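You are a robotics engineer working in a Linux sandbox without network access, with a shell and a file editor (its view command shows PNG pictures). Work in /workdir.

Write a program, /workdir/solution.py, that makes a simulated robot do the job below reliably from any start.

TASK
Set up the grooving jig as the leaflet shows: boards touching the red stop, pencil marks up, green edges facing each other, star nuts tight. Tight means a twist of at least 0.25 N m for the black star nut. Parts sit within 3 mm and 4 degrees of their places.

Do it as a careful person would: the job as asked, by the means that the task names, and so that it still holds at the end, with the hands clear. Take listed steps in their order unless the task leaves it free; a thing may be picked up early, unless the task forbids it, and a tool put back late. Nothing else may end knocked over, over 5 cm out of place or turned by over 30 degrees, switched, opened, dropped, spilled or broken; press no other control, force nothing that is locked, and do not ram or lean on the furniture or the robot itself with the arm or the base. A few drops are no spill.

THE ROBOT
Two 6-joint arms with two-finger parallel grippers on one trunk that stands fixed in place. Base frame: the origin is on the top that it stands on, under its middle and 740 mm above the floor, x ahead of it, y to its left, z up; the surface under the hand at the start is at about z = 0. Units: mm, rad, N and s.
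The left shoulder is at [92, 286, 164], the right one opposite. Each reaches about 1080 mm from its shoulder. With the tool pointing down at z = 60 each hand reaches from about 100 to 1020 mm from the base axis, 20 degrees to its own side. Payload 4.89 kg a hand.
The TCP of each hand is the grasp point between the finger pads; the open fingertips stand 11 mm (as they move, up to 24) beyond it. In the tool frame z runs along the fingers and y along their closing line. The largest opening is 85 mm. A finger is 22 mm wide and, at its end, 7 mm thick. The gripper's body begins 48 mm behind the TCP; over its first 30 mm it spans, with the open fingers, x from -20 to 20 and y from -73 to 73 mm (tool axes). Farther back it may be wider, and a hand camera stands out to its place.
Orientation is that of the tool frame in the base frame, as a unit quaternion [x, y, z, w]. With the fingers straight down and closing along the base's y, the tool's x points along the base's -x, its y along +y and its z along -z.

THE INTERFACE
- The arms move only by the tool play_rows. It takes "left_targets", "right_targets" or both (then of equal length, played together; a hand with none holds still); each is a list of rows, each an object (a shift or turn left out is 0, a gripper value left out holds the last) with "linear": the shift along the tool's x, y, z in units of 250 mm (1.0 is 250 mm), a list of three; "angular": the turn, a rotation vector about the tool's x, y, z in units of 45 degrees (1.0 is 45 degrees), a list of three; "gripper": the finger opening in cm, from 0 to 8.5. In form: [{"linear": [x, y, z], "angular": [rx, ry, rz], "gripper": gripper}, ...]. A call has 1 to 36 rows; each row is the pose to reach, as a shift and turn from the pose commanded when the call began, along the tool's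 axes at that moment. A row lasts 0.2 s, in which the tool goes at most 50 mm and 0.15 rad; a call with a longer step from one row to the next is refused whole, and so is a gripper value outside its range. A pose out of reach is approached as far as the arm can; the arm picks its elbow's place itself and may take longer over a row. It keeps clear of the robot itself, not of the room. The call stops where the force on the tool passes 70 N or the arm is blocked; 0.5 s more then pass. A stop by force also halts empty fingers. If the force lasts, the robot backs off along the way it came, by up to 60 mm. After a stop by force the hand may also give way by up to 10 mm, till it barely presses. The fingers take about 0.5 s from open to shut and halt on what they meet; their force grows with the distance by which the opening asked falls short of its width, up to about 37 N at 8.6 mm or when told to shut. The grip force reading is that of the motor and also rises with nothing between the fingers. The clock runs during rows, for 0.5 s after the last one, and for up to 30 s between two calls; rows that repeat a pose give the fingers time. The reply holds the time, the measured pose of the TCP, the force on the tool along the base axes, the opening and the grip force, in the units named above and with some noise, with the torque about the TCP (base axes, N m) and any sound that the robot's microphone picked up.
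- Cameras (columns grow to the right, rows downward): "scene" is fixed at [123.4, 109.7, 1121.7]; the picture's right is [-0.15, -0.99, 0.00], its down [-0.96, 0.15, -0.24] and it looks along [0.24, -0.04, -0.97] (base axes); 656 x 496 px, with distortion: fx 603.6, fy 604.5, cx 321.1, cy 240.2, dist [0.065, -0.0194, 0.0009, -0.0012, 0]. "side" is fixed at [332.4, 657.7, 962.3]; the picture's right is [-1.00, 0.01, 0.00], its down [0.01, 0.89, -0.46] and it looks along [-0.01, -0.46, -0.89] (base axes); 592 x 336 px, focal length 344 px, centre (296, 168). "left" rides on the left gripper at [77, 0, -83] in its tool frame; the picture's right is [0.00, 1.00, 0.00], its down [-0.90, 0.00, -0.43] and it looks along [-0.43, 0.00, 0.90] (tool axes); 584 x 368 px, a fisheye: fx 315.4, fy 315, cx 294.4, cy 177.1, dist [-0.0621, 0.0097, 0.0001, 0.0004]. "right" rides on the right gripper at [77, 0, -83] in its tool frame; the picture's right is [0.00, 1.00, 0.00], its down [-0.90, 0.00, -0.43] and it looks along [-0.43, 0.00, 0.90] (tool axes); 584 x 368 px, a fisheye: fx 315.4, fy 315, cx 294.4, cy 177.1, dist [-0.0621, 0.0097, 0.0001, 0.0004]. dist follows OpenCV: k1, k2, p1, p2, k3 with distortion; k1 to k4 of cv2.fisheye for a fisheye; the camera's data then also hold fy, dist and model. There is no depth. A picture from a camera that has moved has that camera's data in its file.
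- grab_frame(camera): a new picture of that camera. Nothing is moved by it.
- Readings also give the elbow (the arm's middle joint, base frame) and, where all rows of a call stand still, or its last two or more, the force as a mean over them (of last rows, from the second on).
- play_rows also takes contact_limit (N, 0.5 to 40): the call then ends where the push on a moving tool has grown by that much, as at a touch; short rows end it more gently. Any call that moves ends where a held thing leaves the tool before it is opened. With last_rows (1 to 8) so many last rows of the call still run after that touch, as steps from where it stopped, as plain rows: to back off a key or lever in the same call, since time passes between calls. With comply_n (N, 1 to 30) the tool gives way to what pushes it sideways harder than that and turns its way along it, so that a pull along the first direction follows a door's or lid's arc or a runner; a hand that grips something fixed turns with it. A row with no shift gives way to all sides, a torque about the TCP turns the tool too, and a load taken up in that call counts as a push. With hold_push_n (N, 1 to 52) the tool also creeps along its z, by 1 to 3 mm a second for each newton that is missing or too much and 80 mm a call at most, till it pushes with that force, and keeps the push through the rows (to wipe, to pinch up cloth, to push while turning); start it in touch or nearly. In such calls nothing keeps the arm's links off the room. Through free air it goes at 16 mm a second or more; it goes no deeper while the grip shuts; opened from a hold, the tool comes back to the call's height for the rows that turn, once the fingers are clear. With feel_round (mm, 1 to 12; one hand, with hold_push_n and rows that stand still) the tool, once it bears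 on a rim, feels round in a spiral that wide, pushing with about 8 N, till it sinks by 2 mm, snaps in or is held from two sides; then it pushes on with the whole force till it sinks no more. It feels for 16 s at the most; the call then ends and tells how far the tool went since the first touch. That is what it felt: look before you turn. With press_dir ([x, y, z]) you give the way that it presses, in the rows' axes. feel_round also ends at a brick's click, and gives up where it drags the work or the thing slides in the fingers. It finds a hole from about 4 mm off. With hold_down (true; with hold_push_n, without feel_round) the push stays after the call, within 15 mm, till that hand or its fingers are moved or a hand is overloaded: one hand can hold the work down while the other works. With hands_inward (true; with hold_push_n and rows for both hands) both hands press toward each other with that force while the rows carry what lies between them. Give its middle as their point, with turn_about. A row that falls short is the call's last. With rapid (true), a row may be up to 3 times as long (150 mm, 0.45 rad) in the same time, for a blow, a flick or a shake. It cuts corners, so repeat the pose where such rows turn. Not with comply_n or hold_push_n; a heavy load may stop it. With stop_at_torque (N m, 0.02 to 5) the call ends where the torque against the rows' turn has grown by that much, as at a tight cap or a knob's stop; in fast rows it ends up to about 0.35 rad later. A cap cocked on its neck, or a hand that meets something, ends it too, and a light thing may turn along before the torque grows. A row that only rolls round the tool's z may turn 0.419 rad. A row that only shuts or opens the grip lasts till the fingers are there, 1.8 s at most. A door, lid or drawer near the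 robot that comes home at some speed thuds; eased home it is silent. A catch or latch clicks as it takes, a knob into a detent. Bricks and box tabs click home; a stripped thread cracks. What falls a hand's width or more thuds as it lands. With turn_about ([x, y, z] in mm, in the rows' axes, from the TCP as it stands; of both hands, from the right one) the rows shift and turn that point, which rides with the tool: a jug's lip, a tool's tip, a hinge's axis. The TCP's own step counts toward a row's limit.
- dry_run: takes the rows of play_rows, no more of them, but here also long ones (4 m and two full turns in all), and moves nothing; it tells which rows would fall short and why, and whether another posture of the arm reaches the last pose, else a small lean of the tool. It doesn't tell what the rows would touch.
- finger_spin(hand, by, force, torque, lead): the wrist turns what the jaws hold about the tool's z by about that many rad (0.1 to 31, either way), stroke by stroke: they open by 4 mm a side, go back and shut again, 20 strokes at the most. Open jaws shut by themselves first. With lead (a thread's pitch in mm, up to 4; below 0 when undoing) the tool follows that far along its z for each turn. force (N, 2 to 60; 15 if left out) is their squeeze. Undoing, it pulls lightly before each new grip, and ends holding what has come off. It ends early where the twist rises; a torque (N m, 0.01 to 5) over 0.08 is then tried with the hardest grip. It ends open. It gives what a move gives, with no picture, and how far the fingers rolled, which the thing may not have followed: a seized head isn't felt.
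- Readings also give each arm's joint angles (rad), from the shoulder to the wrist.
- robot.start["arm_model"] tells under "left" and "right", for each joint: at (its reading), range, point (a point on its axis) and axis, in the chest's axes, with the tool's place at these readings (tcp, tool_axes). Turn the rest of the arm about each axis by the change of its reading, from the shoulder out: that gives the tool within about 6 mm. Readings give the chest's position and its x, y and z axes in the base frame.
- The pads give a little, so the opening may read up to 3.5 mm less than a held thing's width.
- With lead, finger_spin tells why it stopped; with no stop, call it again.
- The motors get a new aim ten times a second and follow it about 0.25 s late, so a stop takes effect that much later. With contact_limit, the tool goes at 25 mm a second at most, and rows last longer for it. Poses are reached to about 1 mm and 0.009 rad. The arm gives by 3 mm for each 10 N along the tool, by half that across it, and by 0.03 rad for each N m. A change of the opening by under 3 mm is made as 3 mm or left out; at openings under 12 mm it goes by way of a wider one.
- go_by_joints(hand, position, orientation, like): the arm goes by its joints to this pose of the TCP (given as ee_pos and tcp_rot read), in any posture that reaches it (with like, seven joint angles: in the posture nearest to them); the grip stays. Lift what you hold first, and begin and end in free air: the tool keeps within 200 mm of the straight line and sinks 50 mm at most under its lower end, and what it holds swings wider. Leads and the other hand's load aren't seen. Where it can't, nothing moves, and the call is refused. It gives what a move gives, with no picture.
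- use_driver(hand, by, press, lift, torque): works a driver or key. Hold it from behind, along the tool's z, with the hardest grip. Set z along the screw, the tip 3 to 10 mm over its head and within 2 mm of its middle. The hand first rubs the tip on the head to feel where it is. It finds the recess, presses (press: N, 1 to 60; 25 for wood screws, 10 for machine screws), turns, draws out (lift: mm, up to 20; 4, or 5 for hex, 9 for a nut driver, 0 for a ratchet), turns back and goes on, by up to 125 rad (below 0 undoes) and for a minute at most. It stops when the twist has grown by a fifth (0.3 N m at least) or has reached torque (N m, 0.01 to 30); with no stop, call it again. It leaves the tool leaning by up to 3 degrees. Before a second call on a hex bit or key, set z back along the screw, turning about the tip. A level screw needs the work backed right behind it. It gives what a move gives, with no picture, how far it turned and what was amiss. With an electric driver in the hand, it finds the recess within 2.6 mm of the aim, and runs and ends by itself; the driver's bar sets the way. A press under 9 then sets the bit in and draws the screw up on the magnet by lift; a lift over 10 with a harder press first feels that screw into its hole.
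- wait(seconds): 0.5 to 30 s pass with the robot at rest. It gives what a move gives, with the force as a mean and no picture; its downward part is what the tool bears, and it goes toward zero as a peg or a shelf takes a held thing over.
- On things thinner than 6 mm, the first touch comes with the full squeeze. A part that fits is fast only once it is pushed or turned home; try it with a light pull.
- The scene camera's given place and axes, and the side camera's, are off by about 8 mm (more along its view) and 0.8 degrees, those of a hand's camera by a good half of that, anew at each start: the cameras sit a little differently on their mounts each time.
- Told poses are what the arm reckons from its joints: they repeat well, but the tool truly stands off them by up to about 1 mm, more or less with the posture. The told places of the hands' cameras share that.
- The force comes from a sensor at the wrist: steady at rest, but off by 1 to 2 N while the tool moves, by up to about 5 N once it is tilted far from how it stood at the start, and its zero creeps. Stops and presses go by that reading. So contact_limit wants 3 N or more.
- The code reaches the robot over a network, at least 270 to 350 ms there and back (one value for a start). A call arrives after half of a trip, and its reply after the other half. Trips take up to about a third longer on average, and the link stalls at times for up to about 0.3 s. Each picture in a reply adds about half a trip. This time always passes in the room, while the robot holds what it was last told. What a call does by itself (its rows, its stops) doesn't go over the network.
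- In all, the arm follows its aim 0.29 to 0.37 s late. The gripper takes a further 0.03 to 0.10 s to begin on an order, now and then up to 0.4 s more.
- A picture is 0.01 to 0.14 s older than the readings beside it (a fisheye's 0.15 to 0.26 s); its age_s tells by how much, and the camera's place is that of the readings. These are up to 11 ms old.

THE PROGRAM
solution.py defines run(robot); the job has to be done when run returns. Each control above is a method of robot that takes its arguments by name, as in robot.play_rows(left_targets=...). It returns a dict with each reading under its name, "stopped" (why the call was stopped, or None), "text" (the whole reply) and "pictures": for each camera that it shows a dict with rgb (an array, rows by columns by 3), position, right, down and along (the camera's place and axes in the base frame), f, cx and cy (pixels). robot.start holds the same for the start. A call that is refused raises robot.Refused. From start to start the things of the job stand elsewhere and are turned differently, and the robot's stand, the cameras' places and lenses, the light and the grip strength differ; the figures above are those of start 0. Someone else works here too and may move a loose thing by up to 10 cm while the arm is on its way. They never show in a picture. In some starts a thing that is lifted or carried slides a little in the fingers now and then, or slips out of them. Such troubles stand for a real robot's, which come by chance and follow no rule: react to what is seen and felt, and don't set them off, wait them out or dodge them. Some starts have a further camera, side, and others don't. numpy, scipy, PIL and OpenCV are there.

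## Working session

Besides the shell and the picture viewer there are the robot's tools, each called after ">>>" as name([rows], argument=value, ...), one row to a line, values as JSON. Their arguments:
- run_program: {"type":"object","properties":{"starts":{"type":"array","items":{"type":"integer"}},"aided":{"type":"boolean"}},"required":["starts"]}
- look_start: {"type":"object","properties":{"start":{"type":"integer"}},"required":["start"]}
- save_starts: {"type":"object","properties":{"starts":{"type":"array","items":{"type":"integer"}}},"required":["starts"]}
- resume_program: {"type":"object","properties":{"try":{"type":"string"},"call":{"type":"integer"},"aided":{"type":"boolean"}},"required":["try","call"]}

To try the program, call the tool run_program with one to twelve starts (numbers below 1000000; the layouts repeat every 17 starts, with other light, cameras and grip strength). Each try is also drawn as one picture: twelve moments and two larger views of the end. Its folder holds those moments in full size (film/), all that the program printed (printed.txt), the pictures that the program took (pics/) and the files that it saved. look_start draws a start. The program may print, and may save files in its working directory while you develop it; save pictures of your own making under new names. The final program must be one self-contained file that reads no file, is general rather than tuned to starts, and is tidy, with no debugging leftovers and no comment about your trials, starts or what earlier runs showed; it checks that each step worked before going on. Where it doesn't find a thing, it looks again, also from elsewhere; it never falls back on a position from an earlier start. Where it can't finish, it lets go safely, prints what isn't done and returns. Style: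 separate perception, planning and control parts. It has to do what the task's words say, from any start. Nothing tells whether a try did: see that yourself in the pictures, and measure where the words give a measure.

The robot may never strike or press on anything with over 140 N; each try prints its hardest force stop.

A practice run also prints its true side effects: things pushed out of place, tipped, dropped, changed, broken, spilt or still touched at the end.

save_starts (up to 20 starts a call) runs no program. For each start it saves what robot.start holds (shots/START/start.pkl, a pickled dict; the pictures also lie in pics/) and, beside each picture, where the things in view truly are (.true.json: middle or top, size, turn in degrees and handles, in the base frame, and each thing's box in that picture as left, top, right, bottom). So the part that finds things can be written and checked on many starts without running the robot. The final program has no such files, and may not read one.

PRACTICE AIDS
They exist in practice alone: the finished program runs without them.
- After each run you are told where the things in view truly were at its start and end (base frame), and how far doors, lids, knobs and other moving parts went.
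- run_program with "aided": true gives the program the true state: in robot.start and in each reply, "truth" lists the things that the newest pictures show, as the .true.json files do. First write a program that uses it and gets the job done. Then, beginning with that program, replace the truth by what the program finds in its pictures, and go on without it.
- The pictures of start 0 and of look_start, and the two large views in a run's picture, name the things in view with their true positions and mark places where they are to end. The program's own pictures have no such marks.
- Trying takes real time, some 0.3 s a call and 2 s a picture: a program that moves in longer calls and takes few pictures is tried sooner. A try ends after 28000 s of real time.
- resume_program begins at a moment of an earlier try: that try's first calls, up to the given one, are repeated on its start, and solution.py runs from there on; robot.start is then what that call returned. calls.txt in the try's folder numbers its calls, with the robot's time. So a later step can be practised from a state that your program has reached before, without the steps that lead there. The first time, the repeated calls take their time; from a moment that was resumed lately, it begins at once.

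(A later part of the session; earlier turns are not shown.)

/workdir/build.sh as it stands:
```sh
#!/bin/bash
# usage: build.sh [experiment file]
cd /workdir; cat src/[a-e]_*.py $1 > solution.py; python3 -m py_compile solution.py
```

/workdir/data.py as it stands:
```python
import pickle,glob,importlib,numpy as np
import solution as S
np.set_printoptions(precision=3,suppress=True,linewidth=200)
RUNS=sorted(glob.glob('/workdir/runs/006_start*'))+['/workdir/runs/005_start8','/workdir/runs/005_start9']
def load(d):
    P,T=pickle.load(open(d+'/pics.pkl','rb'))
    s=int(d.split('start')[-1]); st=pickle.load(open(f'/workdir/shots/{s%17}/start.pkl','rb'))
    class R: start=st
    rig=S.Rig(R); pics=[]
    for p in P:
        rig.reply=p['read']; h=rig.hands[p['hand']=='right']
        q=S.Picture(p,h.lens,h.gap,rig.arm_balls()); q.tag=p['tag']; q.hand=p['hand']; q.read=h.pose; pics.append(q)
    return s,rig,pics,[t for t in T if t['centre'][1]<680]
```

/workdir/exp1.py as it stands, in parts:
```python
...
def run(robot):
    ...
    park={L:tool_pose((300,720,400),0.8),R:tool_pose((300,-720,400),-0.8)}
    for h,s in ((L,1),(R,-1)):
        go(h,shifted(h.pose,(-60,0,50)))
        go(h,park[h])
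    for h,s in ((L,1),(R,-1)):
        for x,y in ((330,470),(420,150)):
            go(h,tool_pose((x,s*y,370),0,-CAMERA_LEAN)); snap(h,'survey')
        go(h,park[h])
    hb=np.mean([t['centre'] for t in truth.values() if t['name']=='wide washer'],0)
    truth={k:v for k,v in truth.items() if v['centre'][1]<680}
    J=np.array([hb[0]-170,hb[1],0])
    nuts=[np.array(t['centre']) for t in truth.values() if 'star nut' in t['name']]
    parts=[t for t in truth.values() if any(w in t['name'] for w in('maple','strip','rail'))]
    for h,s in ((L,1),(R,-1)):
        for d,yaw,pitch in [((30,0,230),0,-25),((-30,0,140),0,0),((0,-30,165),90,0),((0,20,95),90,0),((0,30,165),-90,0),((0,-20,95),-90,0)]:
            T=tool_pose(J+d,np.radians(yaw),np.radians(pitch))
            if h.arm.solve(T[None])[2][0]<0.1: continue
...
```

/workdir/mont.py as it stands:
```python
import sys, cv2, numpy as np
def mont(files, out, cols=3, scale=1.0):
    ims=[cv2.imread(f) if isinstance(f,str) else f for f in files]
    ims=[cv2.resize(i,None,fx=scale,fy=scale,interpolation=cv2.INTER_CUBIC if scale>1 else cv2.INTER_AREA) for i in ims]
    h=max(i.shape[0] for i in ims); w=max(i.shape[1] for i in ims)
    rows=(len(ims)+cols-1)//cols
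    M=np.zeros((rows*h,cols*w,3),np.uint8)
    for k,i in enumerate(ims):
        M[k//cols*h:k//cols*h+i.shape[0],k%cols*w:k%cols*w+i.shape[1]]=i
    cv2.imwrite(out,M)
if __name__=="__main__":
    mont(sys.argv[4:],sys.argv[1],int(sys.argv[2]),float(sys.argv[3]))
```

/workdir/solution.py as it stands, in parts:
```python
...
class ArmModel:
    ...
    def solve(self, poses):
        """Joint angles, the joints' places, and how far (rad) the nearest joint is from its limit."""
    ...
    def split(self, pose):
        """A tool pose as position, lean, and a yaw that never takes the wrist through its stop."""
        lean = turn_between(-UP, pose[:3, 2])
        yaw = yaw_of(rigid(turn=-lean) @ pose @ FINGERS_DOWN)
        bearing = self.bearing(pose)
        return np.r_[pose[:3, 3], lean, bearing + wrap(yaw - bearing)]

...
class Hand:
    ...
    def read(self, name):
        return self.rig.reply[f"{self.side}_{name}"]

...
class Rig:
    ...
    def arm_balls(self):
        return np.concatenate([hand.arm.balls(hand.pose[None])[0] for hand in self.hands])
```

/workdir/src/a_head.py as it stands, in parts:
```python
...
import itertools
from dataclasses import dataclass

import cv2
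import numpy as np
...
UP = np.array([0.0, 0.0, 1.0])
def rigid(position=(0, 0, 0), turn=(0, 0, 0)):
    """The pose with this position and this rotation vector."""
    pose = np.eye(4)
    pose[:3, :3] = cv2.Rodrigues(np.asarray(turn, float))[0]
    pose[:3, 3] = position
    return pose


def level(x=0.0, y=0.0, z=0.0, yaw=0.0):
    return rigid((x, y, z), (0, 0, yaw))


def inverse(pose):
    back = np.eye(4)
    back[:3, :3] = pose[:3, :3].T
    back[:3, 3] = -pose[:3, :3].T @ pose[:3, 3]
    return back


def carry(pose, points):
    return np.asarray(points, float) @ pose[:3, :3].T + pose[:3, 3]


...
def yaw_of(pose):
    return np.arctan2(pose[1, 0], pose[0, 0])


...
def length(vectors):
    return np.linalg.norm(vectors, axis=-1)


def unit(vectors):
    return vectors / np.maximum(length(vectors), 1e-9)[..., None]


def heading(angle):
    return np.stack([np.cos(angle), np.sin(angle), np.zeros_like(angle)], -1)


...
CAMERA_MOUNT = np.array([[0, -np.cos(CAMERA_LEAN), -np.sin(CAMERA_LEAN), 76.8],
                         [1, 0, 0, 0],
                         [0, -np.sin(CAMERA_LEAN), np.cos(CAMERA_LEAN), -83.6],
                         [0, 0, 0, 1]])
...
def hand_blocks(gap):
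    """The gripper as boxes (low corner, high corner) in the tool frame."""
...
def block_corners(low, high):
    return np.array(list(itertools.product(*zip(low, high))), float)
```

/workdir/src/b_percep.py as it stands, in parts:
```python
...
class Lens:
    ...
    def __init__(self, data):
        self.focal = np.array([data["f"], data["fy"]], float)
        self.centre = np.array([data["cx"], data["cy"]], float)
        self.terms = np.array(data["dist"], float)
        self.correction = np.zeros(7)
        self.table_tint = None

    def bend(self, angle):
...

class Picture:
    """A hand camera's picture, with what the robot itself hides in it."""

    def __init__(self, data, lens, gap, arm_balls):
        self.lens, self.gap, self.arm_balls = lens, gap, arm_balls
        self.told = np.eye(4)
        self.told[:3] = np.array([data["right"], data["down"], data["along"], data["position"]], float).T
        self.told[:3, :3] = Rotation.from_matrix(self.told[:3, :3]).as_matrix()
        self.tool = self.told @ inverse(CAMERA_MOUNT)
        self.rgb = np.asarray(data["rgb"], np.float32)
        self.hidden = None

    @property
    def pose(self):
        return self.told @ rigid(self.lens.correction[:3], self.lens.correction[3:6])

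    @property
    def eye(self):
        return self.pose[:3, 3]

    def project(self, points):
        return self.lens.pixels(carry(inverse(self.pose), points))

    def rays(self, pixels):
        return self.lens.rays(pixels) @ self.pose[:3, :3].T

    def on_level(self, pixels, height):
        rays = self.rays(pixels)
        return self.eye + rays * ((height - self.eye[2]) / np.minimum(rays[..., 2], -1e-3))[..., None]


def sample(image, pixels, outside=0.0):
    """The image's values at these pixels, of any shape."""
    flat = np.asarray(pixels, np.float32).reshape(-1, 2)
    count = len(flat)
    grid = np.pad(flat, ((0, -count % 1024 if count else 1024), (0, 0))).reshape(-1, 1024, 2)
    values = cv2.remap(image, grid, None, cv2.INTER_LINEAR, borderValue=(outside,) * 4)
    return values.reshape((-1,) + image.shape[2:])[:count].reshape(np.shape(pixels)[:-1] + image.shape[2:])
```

```bash
cd /workdir
python3 - <<'E'
s=open('src/b_percep.py').read()
a=s.index('class Picture:'); b=s.index('def sample(')
s=s[:a]+'''class Picture:
    """A hand camera's picture, its colours taken relative to the grey table."""

    def __init__(self, data, lens, gap, arm_balls):
        self.lens, self.gap, self.arm_balls = lens, gap, arm_balls
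        self.told = np.eye(4)
        self.told[:3] = np.array([data["right"], data["down"], data["along"], data["position"]], float).T
        self.told[:3, :3] = Rotation.from_matrix(self.told[:3, :3]).as_matrix()
        self.tool = self.told @ inverse(CAMERA_MOUNT)
        self.raw = np.asarray(data["rgb"], np.float32)
        self.masks = {}

    @property
    def pose(self):
        return self.told @ rigid(self.lens.correction[:3], self.lens.correction[3:6])

    @property
    def eye(self):
        return self.pose[:3, 3]

    @cached_property
    def rgb(self):
        return cv2.GaussianBlur(self.raw, (0, 0), 0.6) / self.lens.table_tint

    def project(self, points):
        return self.lens.pixels(carry(inverse(self.pose), points))

    def rays(self, pixels):
        return self.lens.rays(pixels) @ self.pose[:3, :3].T

    def on_level(self, pixels, height):
        rays = self.rays(pixels)
        return self.eye + rays * ((height - self.eye[2]) / np.minimum(rays[..., 2], -1e-3))[..., None]

    def hull_mask(self, solids):
        """Which pixels are covered by these convex sets of points."""
        mask = np.zeros(self.raw.shape[:2], np.uint8)
        for points in solids:
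            cv2.fillConvexPoly(mask, cv2.convexHull(np.round(self.project(points)).astype(np.int32)), 1)
        return mask

    @property
    def clear(self):
        """1 where neither the robot nor the lens's rim hides the view."""
        margin = 3 if self.lens.calibrated else 18
        if margin not in self.masks:
            hidden = self.hull_mask(carry(self.tool, block_corners(*block)) for block in hand_blocks(self.gap))
            rays = cv2.resize(self.lens.all_rays, None, fx=0.25, fy=0.25) @ self.pose[:3, :3].T
            offsets = self.arm_balls[:, :3] - self.eye
            distances, radii = length(offsets), self.arm_balls[:, 3]
            covered = rays @ unit(offsets).T > np.sqrt(np.maximum(1 - (radii / distances) ** 2, 0.3))
            hidden |= cv2.resize(covered.any(2).astype(np.uint8), hidden.shape[::-1])
            hidden = cv2.dilate(hidden, disc(margin)) | (self.lens.all_rays[..., 2] < 0.53)
            self.masks[margin] = np.pad(1 - hidden[2:-2, 2:-2], 2).astype(np.float32)
        return self.masks[margin]

    def sees(self, points):
        return sample(self.clear, self.project(points)) > 0.99


def disc(radius):
    return cv2.getStructuringElement(cv2.MORPH_ELLIPSE, (2 * radius + 1, 2 * radius + 1))


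'''+s[b:]
s=s.replace('''        self.table_tint = None
''','''        self.calibrated = False
        self.table_tint = np.ones(3, np.float32)
        rows, columns = np.indices(data["rgb"].shape[:2])
        self.all_rays = self.rays(np.stack([columns, rows], -1)).astype(np.float32)
''')
s+='''

# ---------------------------------------------------------------------------- colours

# 100 x the logarithms of red / green and of green / blue, with the table at zero.
HUES = {"grey": (0, 0), "plywood": (15, 30), "maple": (10, 18), "walnut": (30, 20), "beech": (26, 42),
        "green": (-52, 46), "red": (93, 30), "brass": (30, 105)}
HUE_SPREADS = {"grey": 7, "plywood": 7, "maple": 6, "walnut": 9, "beech": 8, "green": 25, "red": 25, "brass": 28}


def hue_of(rgb):
    logs = 100 * np.log(np.maximum(rgb, 0) + 2)
    return logs[..., :2] - logs[..., 1:]


def likeness(rgb, material):
    """From 0 to 1: how well these colours go with the material."""
    return np.exp(-0.5 * ((hue_of(rgb) - HUES[material]) ** 2).sum(-1) / HUE_SPREADS[material] ** 2)


def learn_table_tint(pictures):
    """Finds the colour of the table, the commonest near-grey one, for the lens of these pictures."""
    grid = np.mgrid[100:560:6, -600:600:6, 0:1].reshape(3, -1).T
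    hues = np.concatenate([hue_of(sample(cv2.blur(picture.raw, (5, 5)), picture.project(grid[picture.sees(grid)])))
                           for picture in pictures])
    counts, reds, blues = np.histogram2d(*hues.T, bins=40, range=((-20, 20), (-20, 20)))
    red, blue = np.unravel_index(ndimage.gaussian_filter(counts, 1.5).argmax(), counts.shape)
    red, blue = np.median(hues[length(hues - (reds[red], blues[blue])) < 5], 0)
    pictures[0].lens.table_tint = np.exp(np.array([red, 0, -blue]) / 100).astype(np.float32)


# ---------------------------------------------------------------------------- edges

@dataclass
class Edges:
    """Points on a thing's edges, in its own frame, with the material on their inner side."""
    points: np.ndarray
    along: np.ndarray
    outward: np.ndarray
    material: str
    solid_below: bool = False    # the edge of a top face, with a side face under it
    weight: float = 1.0


def outline_edges(corners, height, material, spacing=5.0, weight=1.0):
    """The edges of a level face whose corners run anticlockwise."""
    corners = np.c_[np.asarray(corners, float), np.full(len(corners), height)]
    points, along = [], []
    for start, end in zip(corners, np.roll(corners, -1, 0)):
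        span = length(end - start)
        places = np.linspace(2, span - 2, max(int(span / spacing), 2))
        points.append(start + places[:, None] * (end - start) / span)
        along.append(np.tile((end - start) / span, (len(places), 1)))
    along = np.concatenate(along)
    return Edges(np.concatenate(points), along, np.cross(along, UP), material, True, weight)


def circle_edges(centres, radius, material, hole=False, count=16, weight=1.0):
    radial = np.tile(heading(np.arange(count) * 2 * np.pi / count), (len(centres), 1))
    points = np.repeat(np.asarray(centres, float), count, 0) + radius * radial
    return Edges(points, np.cross(UP, radial), -radial if hole else radial, material, False, weight)


def rectangle(low_x, high_x, half_width):
    return [(low_x, -half_width), (high_x, -half_width), (high_x, half_width), (low_x, half_width)]


@dataclass
class Sighting:
    """Edge points that were found in a picture."""
    picture: Picture
    points: np.ndarray
    pixels: np.ndarray
    normals: np.ndarray
    weights: np.ndarray
    sought: int

    def misses(self, pose):
        return ((self.picture.project(carry(pose, self.points)) - self.pixels) * self.normals).sum(1)


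def seek_edges(picture, pose, edges, reach, hidden=None):
    """Looks across each edge, `reach` pixels either way, for the step that the material ends at."""
    points, rotation = carry(pose, edges.points), pose[:3, :3]
    pixels = picture.project(points)
    along = unit(picture.project(points + 0.5 * edges.along @ rotation.T) - pixels)
    normals = along[:, ::-1] * (1, -1)
    outward = edges.outward @ rotation.T
    normals *= np.sign(((picture.project(points + 0.5 * outward) - pixels) * normals).sum(1))[:, None]
    clear = picture.clear if hidden is None else picture.clear * (1 - hidden)
    seen = (sample(clear, pixels) > 0.99) & (sample(clear, pixels + 2 * normals) > 0.99)
    points, pixels, along, normals, outward = (a[seen] for a in (points, pixels, along, normals, outward))

    steps = np.arange(-round(2 * reach) - 5, round(2 * reach) + 6) / 2
    line = pixels[:, None] + steps[:, None] * normals[:, None]
    profile = sum(sample(picture.rgb, line + side * along[:, None]) for side in (-1, 0, 1)) / 3
    slope, inner, outer = profile[:, 6:-4] - profile[:, 4:-6], profile[:, :-10], profile[:, 10:]
    steps, line = steps[5:-5], line[:, 5:-5]
    strength = edge_strength(slope, inner, outer, edges.material)
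    if edges.solid_below:
        shows_side = (unit(picture.eye - points) * outward).sum(1) > 0.1
        strength[shows_side] = np.maximum(-slope[shows_side].mean(2), 0)
    peak = np.zeros_like(strength, bool)
    peak[:, 1:-1] = (strength[:, 1:-1] >= strength[:, :-2]) & (strength[:, 1:-1] > strength[:, 2:])
    contrast = strength / (np.maximum(inner, outer).mean(2) + 20)
    fits = likeness(inner, edges.material) if edges.material in HUES else 1.0
    score = peak * np.minimum(contrast / 0.12, 1 + contrast) * fits * sample(clear, line)
    best = (score * np.exp(-0.5 * (steps / reach) ** 2)).argmax(1).clip(1, len(steps) - 2)
    rows = np.arange(len(best))
    before, top, after = (strength[rows, best + k] for k in (-1, 0, 1))
    offsets = steps[best] + 0.25 * np.clip((after - before) / (2 * top - before - after + 1e-6), -1, 1)
    found = score[rows, best] > 0.12
    return Sighting(picture, edges.points[seen][found], (pixels + offsets[:, None] * normals)[found], normals[found],
                    edges.weight * np.minimum(score[rows, best], 1)[found], int(seen.sum()))


def edge_strength(slope, inner, outer, material):
    if material == "grey":
        return np.maximum(slope[..., 0] - slope[..., 2], 0)
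    return length(slope) / np.sqrt(3)


def solve_robustly(sightings, place, start, spreads, scale):
    """Gauss-Newton on the edges' misses; `place` turns the unknowns into a pose, `spreads` hold them near `start`."""
    weights = np.concatenate([sighting.weights for sighting in sightings])

    def misses(values):
        pose = place(values)
        return np.concatenate([sighting.misses(pose) for sighting in sightings])

    values, centre = (np.array(v, float) for v in start)
    nudges = np.diag(spreads) * 1e-3
    here = misses(values)
    slopes = np.stack([(misses(values + nudge) - here) * 1e3 for nudge in nudges], 1)
    step = np.zeros(len(values))
    for width in (3, 2, 1.4, 1, 1, 1):
        trust = weights / (1 + ((here + slopes @ step) / (width * scale)) ** 2) ** 2 / max(scale, 0.7) ** 2
        step = np.linalg.solve((slopes.T * trust) @ slopes + np.eye(len(values)),
                               (centre - values) / spreads - (slopes.T * trust) @ here)
    values += step * spreads
    return values, misses(values)
'''
open('src/b_percep.py','w').write(s)
s=open('src/a_head.py').read()
s=s.replace("from dataclasses import dataclass\n","from dataclasses import dataclass\nfrom functools import cached_property\n")
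open('src/a_head.py','w').write(s)
s=open('data.py').read()
s=s.replace("    return s,rig","    for h in ('left','right'): S.learn_table_tint([p for p in pics if p.hand==h and p.tag=='survey'])\n    return s,rig")
open('data.py','w').write(s)
E
./build.sh; cat > t_cal.py <<'E'
from data import *
from solution import *
from mont import mont
import sys
def stud_edges(eye,studs,r,z0,z1):
    P,A,O=[],[],[]
    for c in studs:
        c=np.array([*c,0.]); away=unit((c-eye)*(1,1,0)); side=np.cross(UP,away)
        slant=length((c-eye)[:2])/(eye[2]-z1)
        if slant*(z1-z0)>4:
          for sg in(-1,1):
            for z in np.linspace(z0+2,z1-2,8): P.append(c+sg*r*side+z*UP);A.append(UP);O.append(sg*side)
        for a in np.linspace(-1.3,1.3,7):
            d=np.cos(a)*away+np.sin(a)*side
            P.append(c+r*d+z1*UP);A.append(np.cross(UP,d));O.append(d)
            P.append(c-r*d+z0*UP);A.append(np.cross(UP,d));O.append(-d)
    return Edges(np.array(P),np.array(A),np.array(O),'grey')
G=dict(L=186,W=106,su=168,sv=88,tu=63,tv=71,h=37,r=4,s0=160,s1=180,sw=52,sh=14,sr=4)
def model(g,eye):
    q=[(a,b) for a in(-1,1) for b in(-1,1)]
    return [outline_edges(rectangle(-g['L'],g['L'],g['W']),0,'plywood'),
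      outline_edges(rectangle(g['s0'],g['s1'],g['sw']),g['sh'],'red'),
      circle_edges([(a*g['su'],b*g['sv'],0) for a,b in q],g['sr'],'grey'),
      stud_edges(eye,[(a*g['tu'],b*g['tv']) for a,b in q],g['r'],0,g['h'])]
def calib(ps,J0,g):
    lens=ps[0].lens
    def place(v): lens.correction=v[4:]; return level(*v[:4])
    c=np.r_[J0,np.zeros(7)]; v=c.copy(); sp=np.array([30,30,.5,.1,4,4,4,.008,.008,.008,.004])
    for k,(n,reach) in enumerate([(1,40),(1,20),(1,10),(3,25),(6,14),(6,8),(6,4),(6,2.5),(6,2.5)]):
        J=place(v); lens.calibrated=k>4
        Sg=[seek_edges(p,J,e,reach) for p in ps[:n] for e in model(g,carry(inverse(J),p.eye))[:(2 if reach>8 else 4)]]
        v,m=solve_robustly(Sg,place,(v,c),sp,max(reach/4,.5))
    return v,Sg,m
if __name__=='__main__':
  ims=[]
  for d in RUNS:
    s,rig,pics,T=load(d); hb=np.mean([t['centre'] for t in T if t['name']=='wide washer'],0)
    for hand in('left','right'):
        ps=[p for p in pics if p.tag=='cal' and p.hand==hand]
        v,Sg,m=calib(ps,(hb[0]-180,hb[1],18,np.pi/2),G)
        J=level(*v[:4]); 
        print(s,hand[0],v[:3].round(1),np.degrees(v[3]).round(2),v[4:7].round(1),(v[7:]*1000).round(1),len(m),np.median(abs(m)).round(2),[np.median(np.concatenate([x.misses(J) for x in Sg[k::4]])).round(2) for k in range(4)].__repr__().replace('np.float64',''))
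        if d==RUNS[0] and hand=='left':
          for p in ps[1:5]:
            im=cv2.resize(np.where(p.clear[...,None]>0,p.raw,p.raw*.6+(60,0,60))[:,:,::-1].clip(0,255).astype(np.uint8),None,fx=1.5,fy=1.5)
            for x in Sg:
                if x.picture is p:
                    for u,e in zip(x.pixels,x.misses(J)): cv2.circle(im,tuple((u*1.5+.25).round().astype(int)),1,(0,255,0) if abs(e)<.7 else (0,0,255),-1)
            ims.append(im)
  mont(ims,'v/a.png',2,1)
E
python3 t_cal.py
```

```text
1 l [ 329.  -119.5   18.5] 89.9 [ 2.4 -0.7 -5.7] [ 1.8 -1.  -5.1 -3.9] 1203 0.36 [(0.04), (0.76), (nan), (0.51)]
1 r [ 329.6 -119.8   18.5] 89.89 [ 1.4 -0.7 -3.1] [ 0.2 -1.5 -4.7 -4.9] 1201 0.31 [(0.05), (1.01), (-2.06), (0.39)]
14 l [280.1 130.4  18.3] 90.33 [-0.8  3.3 -2.8] [ 3.9  0.  -1.  -4.4] 1156 0.29 [(0.07), (1.43), (-0.12), (0.19)]
14 r [280.2 130.9  18.3] 90.6 [-8.4  1.3 -6.7] [ -1.5  -2.1 -21.4  -2.2] 1192 0.36 [(0.11), (0.28), (-1.05), (0.3)]
16 l [329.7 -20.2  18.8] 90.14 [3.2 6.8 9. ] [ -7.4  -2.1 -14.7  -1.7] 1132 0.39 [(0.11), (0.54), (0.2), (0.26)]
16 r [330.2 -20.2  18.9] 90.13 [3.  0.8 3.3] [-8.7 -1.8 -7.8 -3.8] 1204 0.32 [(0.04), (1.27), (0.21), (0.3)]
3 l [330.   81.4  18.8] 90.25 [  4.9   1.5 -13.9] [-6.8  2.2 -8.4  1.5] 1107 0.35 [(0.06), (0.57), (0.21), (0.43)]
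3 r [330.1  79.9  18.5] 89.99 [ 0.9 -1.5 -7.7] [ 5.2 -5.4 -1.2 -3.6] 1196 0.36 [(0.07), (0.77), (-1.9), (0.39)]
32 l [280.4 -69.9  18.8] 90.62 [-3.5  0.4  0. ] [ -4.4  -4.5 -10.7  -4.3] 1287 0.39 [(0.09), (0.38), (0.26), (0.34)]
32 r [280.3 -69.7  18.8] 90.38 [ 6.3 -0.6 -4. ] [  0.1  -4.1 -11.3 -10.1] 1265 0.41 [(0.03), (0.31), (-0.03), (0.49)]
36 l [330.  -19.7  17.7] 90.22 [-1.9  3.2  0.4] [-3.4 -7.1 -4.6 -4. ] 1165 0.34 [(0.06), (1.03), (-2.47), (0.35)]
36 r [330.1 -19.5  18.4] 90.71 [ 4.2  2.3 -9.2] [-2.6 -7.7 -8.5 -1.7] 1116 0.41 [(0.09), (0.51), (1.37), (0.5)]
40 l [ 330.7 -119.    18.3] 90.57 [ 1.7  4.8 -4.9] [-0.8 -6.4 -4.9 -1.9] 1160 0.37 [(0.11), (0.58), (-2.0), (0.23)]
40 r [ 330.1 -119.3   18.8] 90.33 [ 4.7  2.5 -8.7] [  0.8 -13.4  -5.6  -1.1] 1220 0.38 [(0.11), (0.21), (-1.61), (0.36)]
51 l [330.   80.4  18.7] 90.62 [ 4.9 -1.4 -7.4] [  8.9  -0.7 -15.8 -11.3] 1256 0.45 [(0.05), (-0.05), (0.24), (0.34)]
51 r [329.4  80.   18.8] 90.02 [ 1.8 -2.9  4.1] [-6.9 -3.4 -2.3 -2.8] 1291 0.35 [(0.09), (0.33), (-1.46), (0.35)]
7 l [ 329.2 -120.8   18.6] 90.05 [ 0.  -2.4  8.6] [ 8.8 -2.1  1.7 -5. ] 1300 0.4 [(0.13), (0.74), (-1.94), (0.29)]
7 r [ 329.7 -120.3   18.7] 89.87 [ 1.4  1.6 -3.9] [-1.9  5.6  4.8 -6.3] 1219 0.33 [(0.08), (0.82), (-2.01), (0.28)]
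8 l [279.8 -69.   19. ] 90.4 [1.5 5.2 2.2] [  0.3 -12.3  -0.6  -2.2] 1112 0.37 [(0.07), (0.62), (nan), (0.6)]
8 r [280.5 -69.7  18.4] 90.03 [ 5.9  0.9 -4.4] [ 1.   3.2 -6.6 -6.9] 1188 0.36 [(0.07), (1.36), (nan), (0.46)]
9 l [229.4 -19.5  18.3] 90.15 [3.6 1.3 1.3] [ 4.   0.6 11.5 -3.5] 1209 0.32 [(0.07), (0.7), (1.47), (0.31)]
9 r [229.3 -20.7  18.3] 90.0 [0.6 4.4 9.8] [-1.   9.6  3.5 -5. ] 1219 0.32 [(0.05), (1.27), (-2.26), (0.38)]
numpy/_core/fromnumeric.py:3860: RuntimeWarning: Mean of empty slice.
  return _methods._mean(a, axis=axis, dtype=dtype,
numpy/_core/_methods.py:144: RuntimeWarning: invalid value encountered in scalar divide
  ret = ret.dtype.type(ret / rcount)
```

View /workdir/v/a.png

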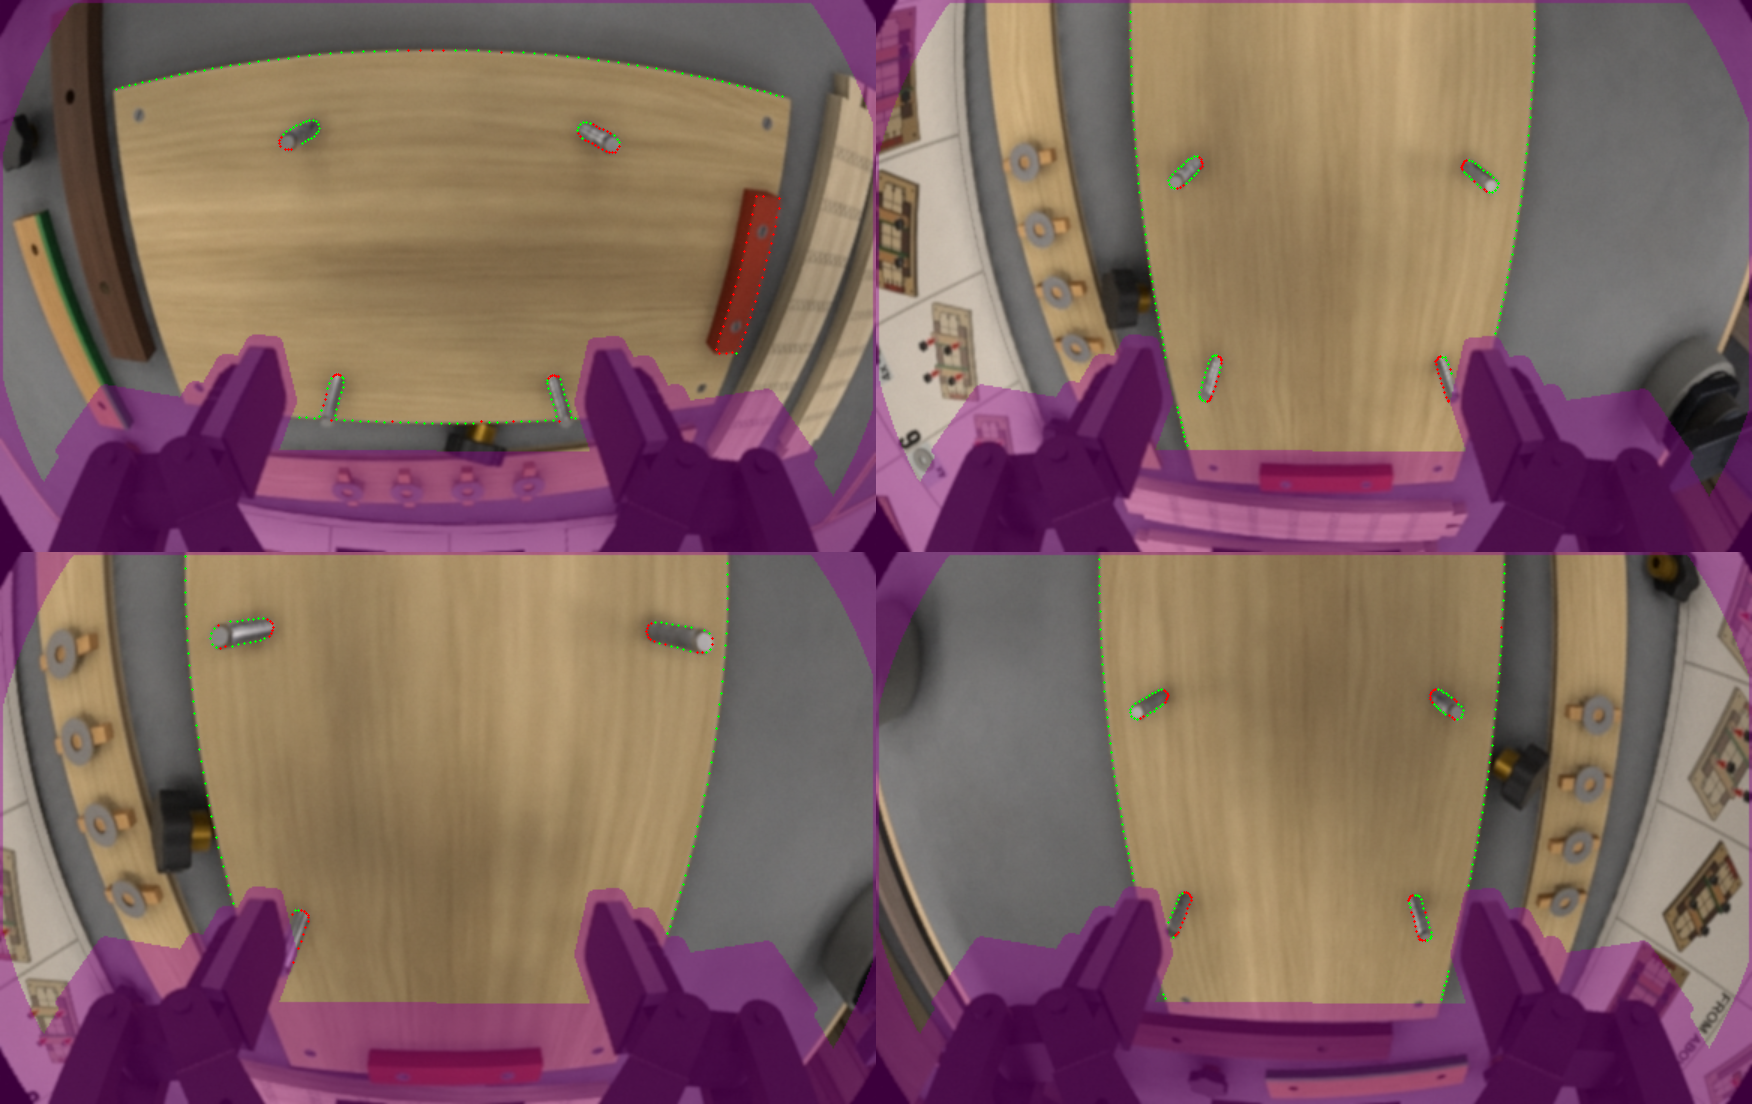

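```bash
cd /workdir; python3 - <<'E'
s=open('src/b_percep.py').read()
a=s.index('    def hull_mask'); b=s.index('    def sees(')
s=s[:a]+'''    def covered_by(self, frame, blocks, margin):
        """1 at the pixels that these boxes, given in `frame`, cover."""
        camera = inverse(frame) @ self.pose
        pace = 1 / (self.lens.all_rays[::2, ::2] @ camera[:3, :3].T.astype(np.float32) + np.float32(1e-7))
        covered = np.zeros(pace.shape[:2], bool)
        for low, high in (np.asarray(blocks) - camera[:3, 3]).astype(np.float32):
            enter = [np.minimum(low[k] * pace[..., k], high[k] * pace[..., k]) for k in range(3)]
            leave = [np.maximum(low[k] * pace[..., k], high[k] * pace[..., k]) for k in range(3)]
            covered |= np.maximum(np.maximum.reduce(enter), 0) < np.minimum.reduce(leave)
        return cv2.dilate(cv2.resize(covered.astype(np.uint8), self.raw.shape[1::-1]), disc(margin))

    @property
    def clear(self):
        """1 where neither the robot nor the lens's rim hides the view."""
        margin = 3 if self.lens.calibrated else 18
        if margin not in self.masks:
            rays = self.lens.all_rays[::4, ::4] @ self.pose[:3, :3].T
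            offsets, radii = self.arm_balls[:, :3] - self.eye, self.arm_balls[:, 3]
            arms = (rays @ unit(offsets).T > np.sqrt(np.maximum(1 - (radii / length(offsets)) ** 2, 0.3))).any(2)
            hidden = cv2.dilate(cv2.resize(arms.astype(np.uint8), self.raw.shape[1::-1]), disc(4))
            hidden |= self.covered_by(self.tool, hand_blocks(self.gap), margin) | (self.lens.all_rays[..., 2] < 0.5)
            self.masks[margin] = np.pad(1 - hidden[2:-2, 2:-2], 2).astype(np.float32)
        return self.masks[margin]

'''+s[b:]
open('src/b_percep.py','w').write(s)
E
./build.sh; cat > t_geo.py <<'E'
from t_cal import *
import t_cal
from scipy.optimize import least_squares
g=dict(G); g.update(L=190,su=172,sh=16,s0=160,s1=180)
keys=list(g)
sets=[]
for d in RUNS[:8]:
    s,rig,pics,T=load(d); hb=np.mean([t['centre'] for t in T if t['name']=='wide washer'],0)
    for hand in('left','right'): sets.append(([p for p in pics if p.tag=='cal' and p.hand==hand],(hb[0]-180,hb[1],18,np.pi/2)))
for it in range(3):
    H=np.zeros((len(keys),)*2); b=np.zeros(len(keys)); med=[]
    for ps,J0 in sets:
        v,_,_=calib(ps,J0,g); lens=ps[0].lens; J=level(*v[:4])
        rows=[];res=[];W=[]
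        for p in ps:
            eye=carry(inverse(J),p.eye); M=model(g,eye)
            for k,e in enumerate(M):
                x=seek_edges(p,J,e,[6,4,3][it])
                if not len(x.points): continue
                idx=[int(np.argmin(length(e.points-q))) for q in x.points]; m=x.misses(J); cols=[]
                for key in keys:
                    g2=dict(g); g2[key]+=1e-3; P2=model(g2,eye)[k].points
                    if len(P2)!=len(e.points): g2[key]-=2e-3; P2=2*e.points-model(g2,eye)[k].points
                    cols.append((((p.project(carry(J,P2[idx]))-x.pixels)*x.normals).sum(1)-m)*1e3)
                sp=np.array([30,30,.3,.1,5,5,5,.01,.01,.01,.01])
                for j in range(11):
                    v2=v.copy(); v2[j]+=sp[j]*1e-4; lens.correction=v2[4:]; cols.append((x.misses(level(*v2[:4]))-m)*1e4)
                lens.correction=v[4:]
                rows.append(np.stack(cols,1)); res.append(m); W.append(x.weights/(1+(m/[3,1.5,1][it])**2)**2)
        A=np.concatenate(rows); m=np.concatenate(res); W=np.concatenate(W)*.1; med.append(np.median(abs(m)))
        N=(A.T*W)@A; r=-(A.T*W)@m; n=len(keys); N[n:,n:]+=np.eye(11); r[n+2]+=(18-v[2])/.3; r[n+4:]-=v[4:]/sp[4:]
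        K=N[:n,n:]@np.linalg.inv(N[n:,n:]); H+=N[:n,:n]-K@N[n:,:n]; b+=r[:n]-K@r[n:]
    dg=np.linalg.solve(H+1e-3*np.eye(len(keys)),b)
    for k,x in zip(keys,dg): g[k]+=x
    print({k:round(float(x),2) for k,x in g.items()},np.mean(med))
E
time python3 t_geo.py
```

```text
{'L': 188.43, 'W': 105.03, 'su': 171.69, 'sv': 88.15, 'tu': 62.6, 'tv': 71.29, 'h': 35.79, 'r': 3.8, 's0': 159.9, 's1': 179.84, 'sw': 49.81, 'sh': 14.34, 'sr': 3.52} 0.3663495298139565
{'L': 190.01, 'W': 105.03, 'su': 172.24, 'sv': 88.11, 'tu': 62.59, 'tv': 71.31, 'h': 35.72, 'r': 3.8, 's0': 160.54, 's1': 180.55, 'sw': 49.77, 'sh': 13.94, 'sr': 3.56} 0.20052597863295424
{'L': 190.11, 'W': 105.0, 'su': 172.27, 'sv': 88.08, 'tu': 62.57, 'tv': 71.3, 'h': 35.72, 'r': 3.8, 's0': 160.61, 's1': 180.59, 'sw': 49.77, 'sh': 13.88, 'sr': 3.58} 0.17397747523313684
real	0m50.059s
user	0m49.088s
sys	0m0.930s
```

```bash
cd /workdir
cat >> src/a_head.py <<'E'


# ---------------------------------------------------------------------------- the kit
# The jig's frame lies in the middle of its top, with x toward the red stop.

JIG_TOP = 18.0
JIG_HALF = (190.0, 105.0)
STOP_FACE, STOP_BACK, STOP_HALF, STOP_HEIGHT = 160.5, 180.5, 50.0, 14.0
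STUD_X, STUD_Y, STUD_RADIUS, STUD_HEIGHT = 62.55, 71.3, 4.0, 37.0
CORNER_SIGNS = np.array([(1, 1, 0), (1, -1, 0), (-1, 1, 0), (-1, -1, 0)], float)
STUDS = CORNER_SIGNS * (STUD_X, STUD_Y, 0)
SCREWS = CORNER_SIGNS * (172.2, 88.1, 0)
E
cat >> src/b_percep.py <<'E'


# ---------------------------------------------------------------------------- the jig

def stud_edges(eye, foot):
    """The outlines of the studs as seen from `eye`, above the height `foot` to which they are covered."""
    radius, top = STUD_RADIUS - 0.2, STUD_HEIGHT - 1.3
    points, along, outward = [], [], []
    for stud in STUDS:
        away = unit((stud - eye) * (1, 1, 0))
        side = np.cross(UP, away)
        if length((stud - eye)[:2]) / (eye[2] - top) * (top - foot) > 4:
            for sign, height in itertools.product((-1, 1), np.arange(foot + 2, top - 1, 4)):
                points.append(stud + sign * radius * side + height * UP)
                along.append(UP)
                outward.append(sign * side)
        for angle in np.linspace(-1.3, 1.3, 7):
            radial = np.cos(angle) * away + np.sin(angle) * side
            for direction, height in ((radial, top), (-radial, 0.0))[:1 if foot else 2]:
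                points.append(stud + radius * direction + height * UP)
                along.append(np.cross(UP, direction))
                outward.append(direction)
    return Edges(np.array(points), np.array(along), np.array(outward), "grey")


JIG_EDGES = [outline_edges(rectangle(-JIG_HALF[0], *JIG_HALF), 0, "plywood"),
             outline_edges(rectangle(STOP_FACE, STOP_BACK, STOP_HALF - 0.2), STOP_HEIGHT, "red"),
             circle_edges(SCREWS, 3.6, "grey")]


def calibrate(pictures, jig):
    """Fits the lens's correction and the jig's pose to pictures of the bare jig, the first of them from high up.

    Returns the jig's pose and the share of its edges that lie where they then should."""
    lens = pictures[0].lens

    def place(values):
        lens.correction = values[4:]
        return level(*values[:4])

    centre = np.r_[jig[:2, 3], JIG_TOP, yaw_of(jig), np.zeros(7)]
    spreads = np.array([15, 15, 0.15, 0.05, 5, 5, 6, 0.008, 0.008, 0.008, 0.003])
    values, count = centre, len(pictures)
    for used, reach in ((1, 25), (1, 10), (2, 25), (count, 16), (count, 8), (count, 4), (count, 2.5), (count, 2.5)):
        jig, lens.calibrated = place(values), reach < 5
        sightings = []
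        for picture in pictures[:used]:
            model = JIG_EDGES + [stud_edges(carry(inverse(jig), picture.eye), 0)] if reach <= 8 else JIG_EDGES[:2]
            sightings += [seek_edges(picture, jig, edges, reach) for edges in model]
        values, misses = solve_robustly(sightings, place, (values, centre), spreads, max(reach / 4, 0.5))
    return place(values), (abs(misses) < 1).sum() / max(sum(sighting.sought for sighting in sightings), 1)
E
./build.sh; cat >> data.py <<'E'
def cal(rig,pics,T,use=(0,1,2,3,4,5)):
    hb=np.mean([t['centre'] for t in T if t['name']=='wide washer'],0); out={}
    for hand in('left','right'):
        ps=[p for p in pics if p.tag=='cal' and p.hand==hand]
        out[hand]=S.calibrate([ps[k] for k in use if k<len(ps)],S.level(hb[0]-175,hb[1],18,np.pi/2))
    return out
def ortho(p,F,x0,x1,y0,y1,s=4):
    import cv2
    X,Y=np.meshgrid(np.arange(x0,x1,1/s),np.arange(y1,y0,-1/s))
    uv=p.project(S.carry(F,np.stack([X,Y,0*X],-1))).astype(np.float32)
    return cv2.remap(p.raw[:,:,::-1].astype(np.uint8),uv,None,cv2.INTER_CUBIC)
E
python3 - <<'E'
from data import *
from solution import *
from mont import mont
ims=[]
for d in RUNS:
    s,rig,pics,T=load(d); C=cal(rig,pics,T)
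    for hand in('left','right'):
        J,q=C[hand]; dev=[]
        for p in [p for p in pics if p.tag=='cal' and p.hand==hand]:
            Sg=[seek_edges(p,J,e,2.5) for e in JIG_EDGES+[stud_edges(carry(inverse(J),p.eye),0)]]
            v,m=solve_robustly(Sg,lambda v:J@level(*v),(np.zeros(4),np.zeros(4)),np.array([2,2,2,.02]),.5); dev.append(v*(1,1,1,1000))
        print(s,hand[0],J[:3,3].round(1),np.degrees(yaw_of(J)).round(2),q.round(2),p.lens.correction[:3].round(1),(p.lens.correction[3:]*1e3).round(1),abs(np.array(dev)).max(0).round(2))
    if s in(3,):
      for t in T:
        for p in pics:
            if p.tag=='part' and length(p.tool[:2,3]-t['centre'][:2])<40 and not 'nut' in t['name'].split():
                F=level(*t['centre'][:2],t['size'][2],np.radians(t['yaw']-(90 if 'rail' in t['name'] else 0)))
                im=ortho(p,F,-170,170,-32,32,5); im[::50,::5]=(255,255,0); im[10::5,::50]=(255,255,0) ; ims.append(im)
mont(ims[:5],'v/a.png',1,1)
E
```

```text
1 l [ 329.  -119.5   18.2] 89.9 0.78 [ 1.7 -1.1 -5.4] [ 0.9  1.6 -4.   3.2] [0.21 0.14 0.39 0.62]
1 r [ 329.6 -119.8   18.2] 89.92 0.76 [ 0.7 -1.  -2.7] [-0.3  1.3 -4.4  2.1] [0.41 0.16 0.24 0.98]
14 l [280.  130.5  18.2] 90.17 0.79 [-1.4  3.1 -2.4] [3.5 1.8 2.3 2.4] [0.27 0.13 0.17 0.66]
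14 r [280.  130.2  18.1] 90.03 0.77 [-10.4   0.6  -6.2] [-2.9  4.3 -9.   4.7] [0.22 0.15 0.25 1.37]
16 l [329.6 -20.4  18.3] 90.03 0.78 [ 1.3  6.  10.3] [-9.5  4.7 -9.2  2. ] [0.11 0.26 0.15 0.57]
16 r [330.1 -20.3  18.2] 90.06 0.76 [2.2 0.1 4.1] [-10.3   0.9  -5.3   2.5] [0.24 0.12 0.43 0.67]
3 l [330.   80.6  18.3] 90.04 0.8 [  3.6   1.7 -12.2] [-5.8  6.4 -2.6  4.4] [0.47 0.31 0.22 0.99]
3 r [330.1  79.8  18.2] 89.92 0.78 [-0.3 -2.2 -6.8] [ 2.8 -1.   1.7  0.8] [0.2  0.11 0.19 0.39]
32 l [280.3 -70.5  18.2] 90.13 0.76 [-6.  -0.5  1. ] [-6.8  3.6  1.5  1.4] [0.24 0.14 0.44 1.1 ]
32 r [280.2 -70.4  18.2] 89.87 0.78 [ 3.2 -1.2 -4.1] [-1.6  6.4  2.  -0.7] [0.27 0.13 0.31 1.07]
36 l [329.9 -19.7  18. ] 90.02 0.8 [-2.4  3.2  0.6] [-3.4 -5.7 -0.2  2.1] [0.33 0.11 0.42 0.8 ]
36 r [330.  -20.2  18.1] 90.19 0.79 [ 2.   2.  -8.8] [-3.4 -1.1  3.8  5.2] [0.27 0.1  0.27 0.66]
40 l [ 330.5 -119.3   18.1] 90.21 0.8 [-0.5  4.2 -3.9] [-2.5  0.7  4.7  2. ] [0.23 0.1  0.14 0.65]
40 r [ 329.9 -119.8   18.2] 90.04 0.8 [ 2.4  1.9 -7.6] [-0.9 -5.4  2.6  3.9] [0.23 0.18 0.23 0.7 ]
51 l [329.8  79.5  18.1] 90.13 0.79 [ 1.  -2.1 -7.7] [ 6.8 12.4 -2.8 -0.4] [0.2  0.06 0.27 0.77]
51 r [329.3  79.8  18.3] 89.92 0.76 [ 0.2 -3.5  5.1] [-8.3  2.4  2.3  1.6] [0.36 0.22 0.18 0.4 ]
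7 l [ 329.4 -121.1   18.1] 90.06 0.75 [-0.9 -3.1  9.4] [ 6.3  1.6  3.  -0.1] [0.31 0.11 0.34 0.9 ]
7 r [ 329.8 -120.4   18.2] 89.99 0.79 [ 0.8  0.9 -3.2] [-3.8  8.   3.2 -0.5] [0.49 0.17 0.16 0.83]
8 l [279.7 -69.7  18.3] 90.17 0.77 [0.2 4.5 3.3] [-1.2 -7.9  5.2  3.8] [0.24 0.21 0.09 0.8 ]
8 r [280.3 -69.8  18.1] 90.04 0.82 [ 5.5  0.4 -4.4] [-0.4  4.4 -6.3  1.2] [0.08 0.07 0.23 0.42]
9 l [229.3 -19.7  18.2] 90.06 0.77 [2.3 1.  1.9] [ 3.2  5.1 15.1  1.9] [0.27 0.14 0.15 0.56]
9 r [229.2 -20.8  18. ] 89.93 0.77 [ 0.3  4.  10.1] [-2.1 10.5  5.1  1.8] [0.13 0.06 0.43 0.55]
```

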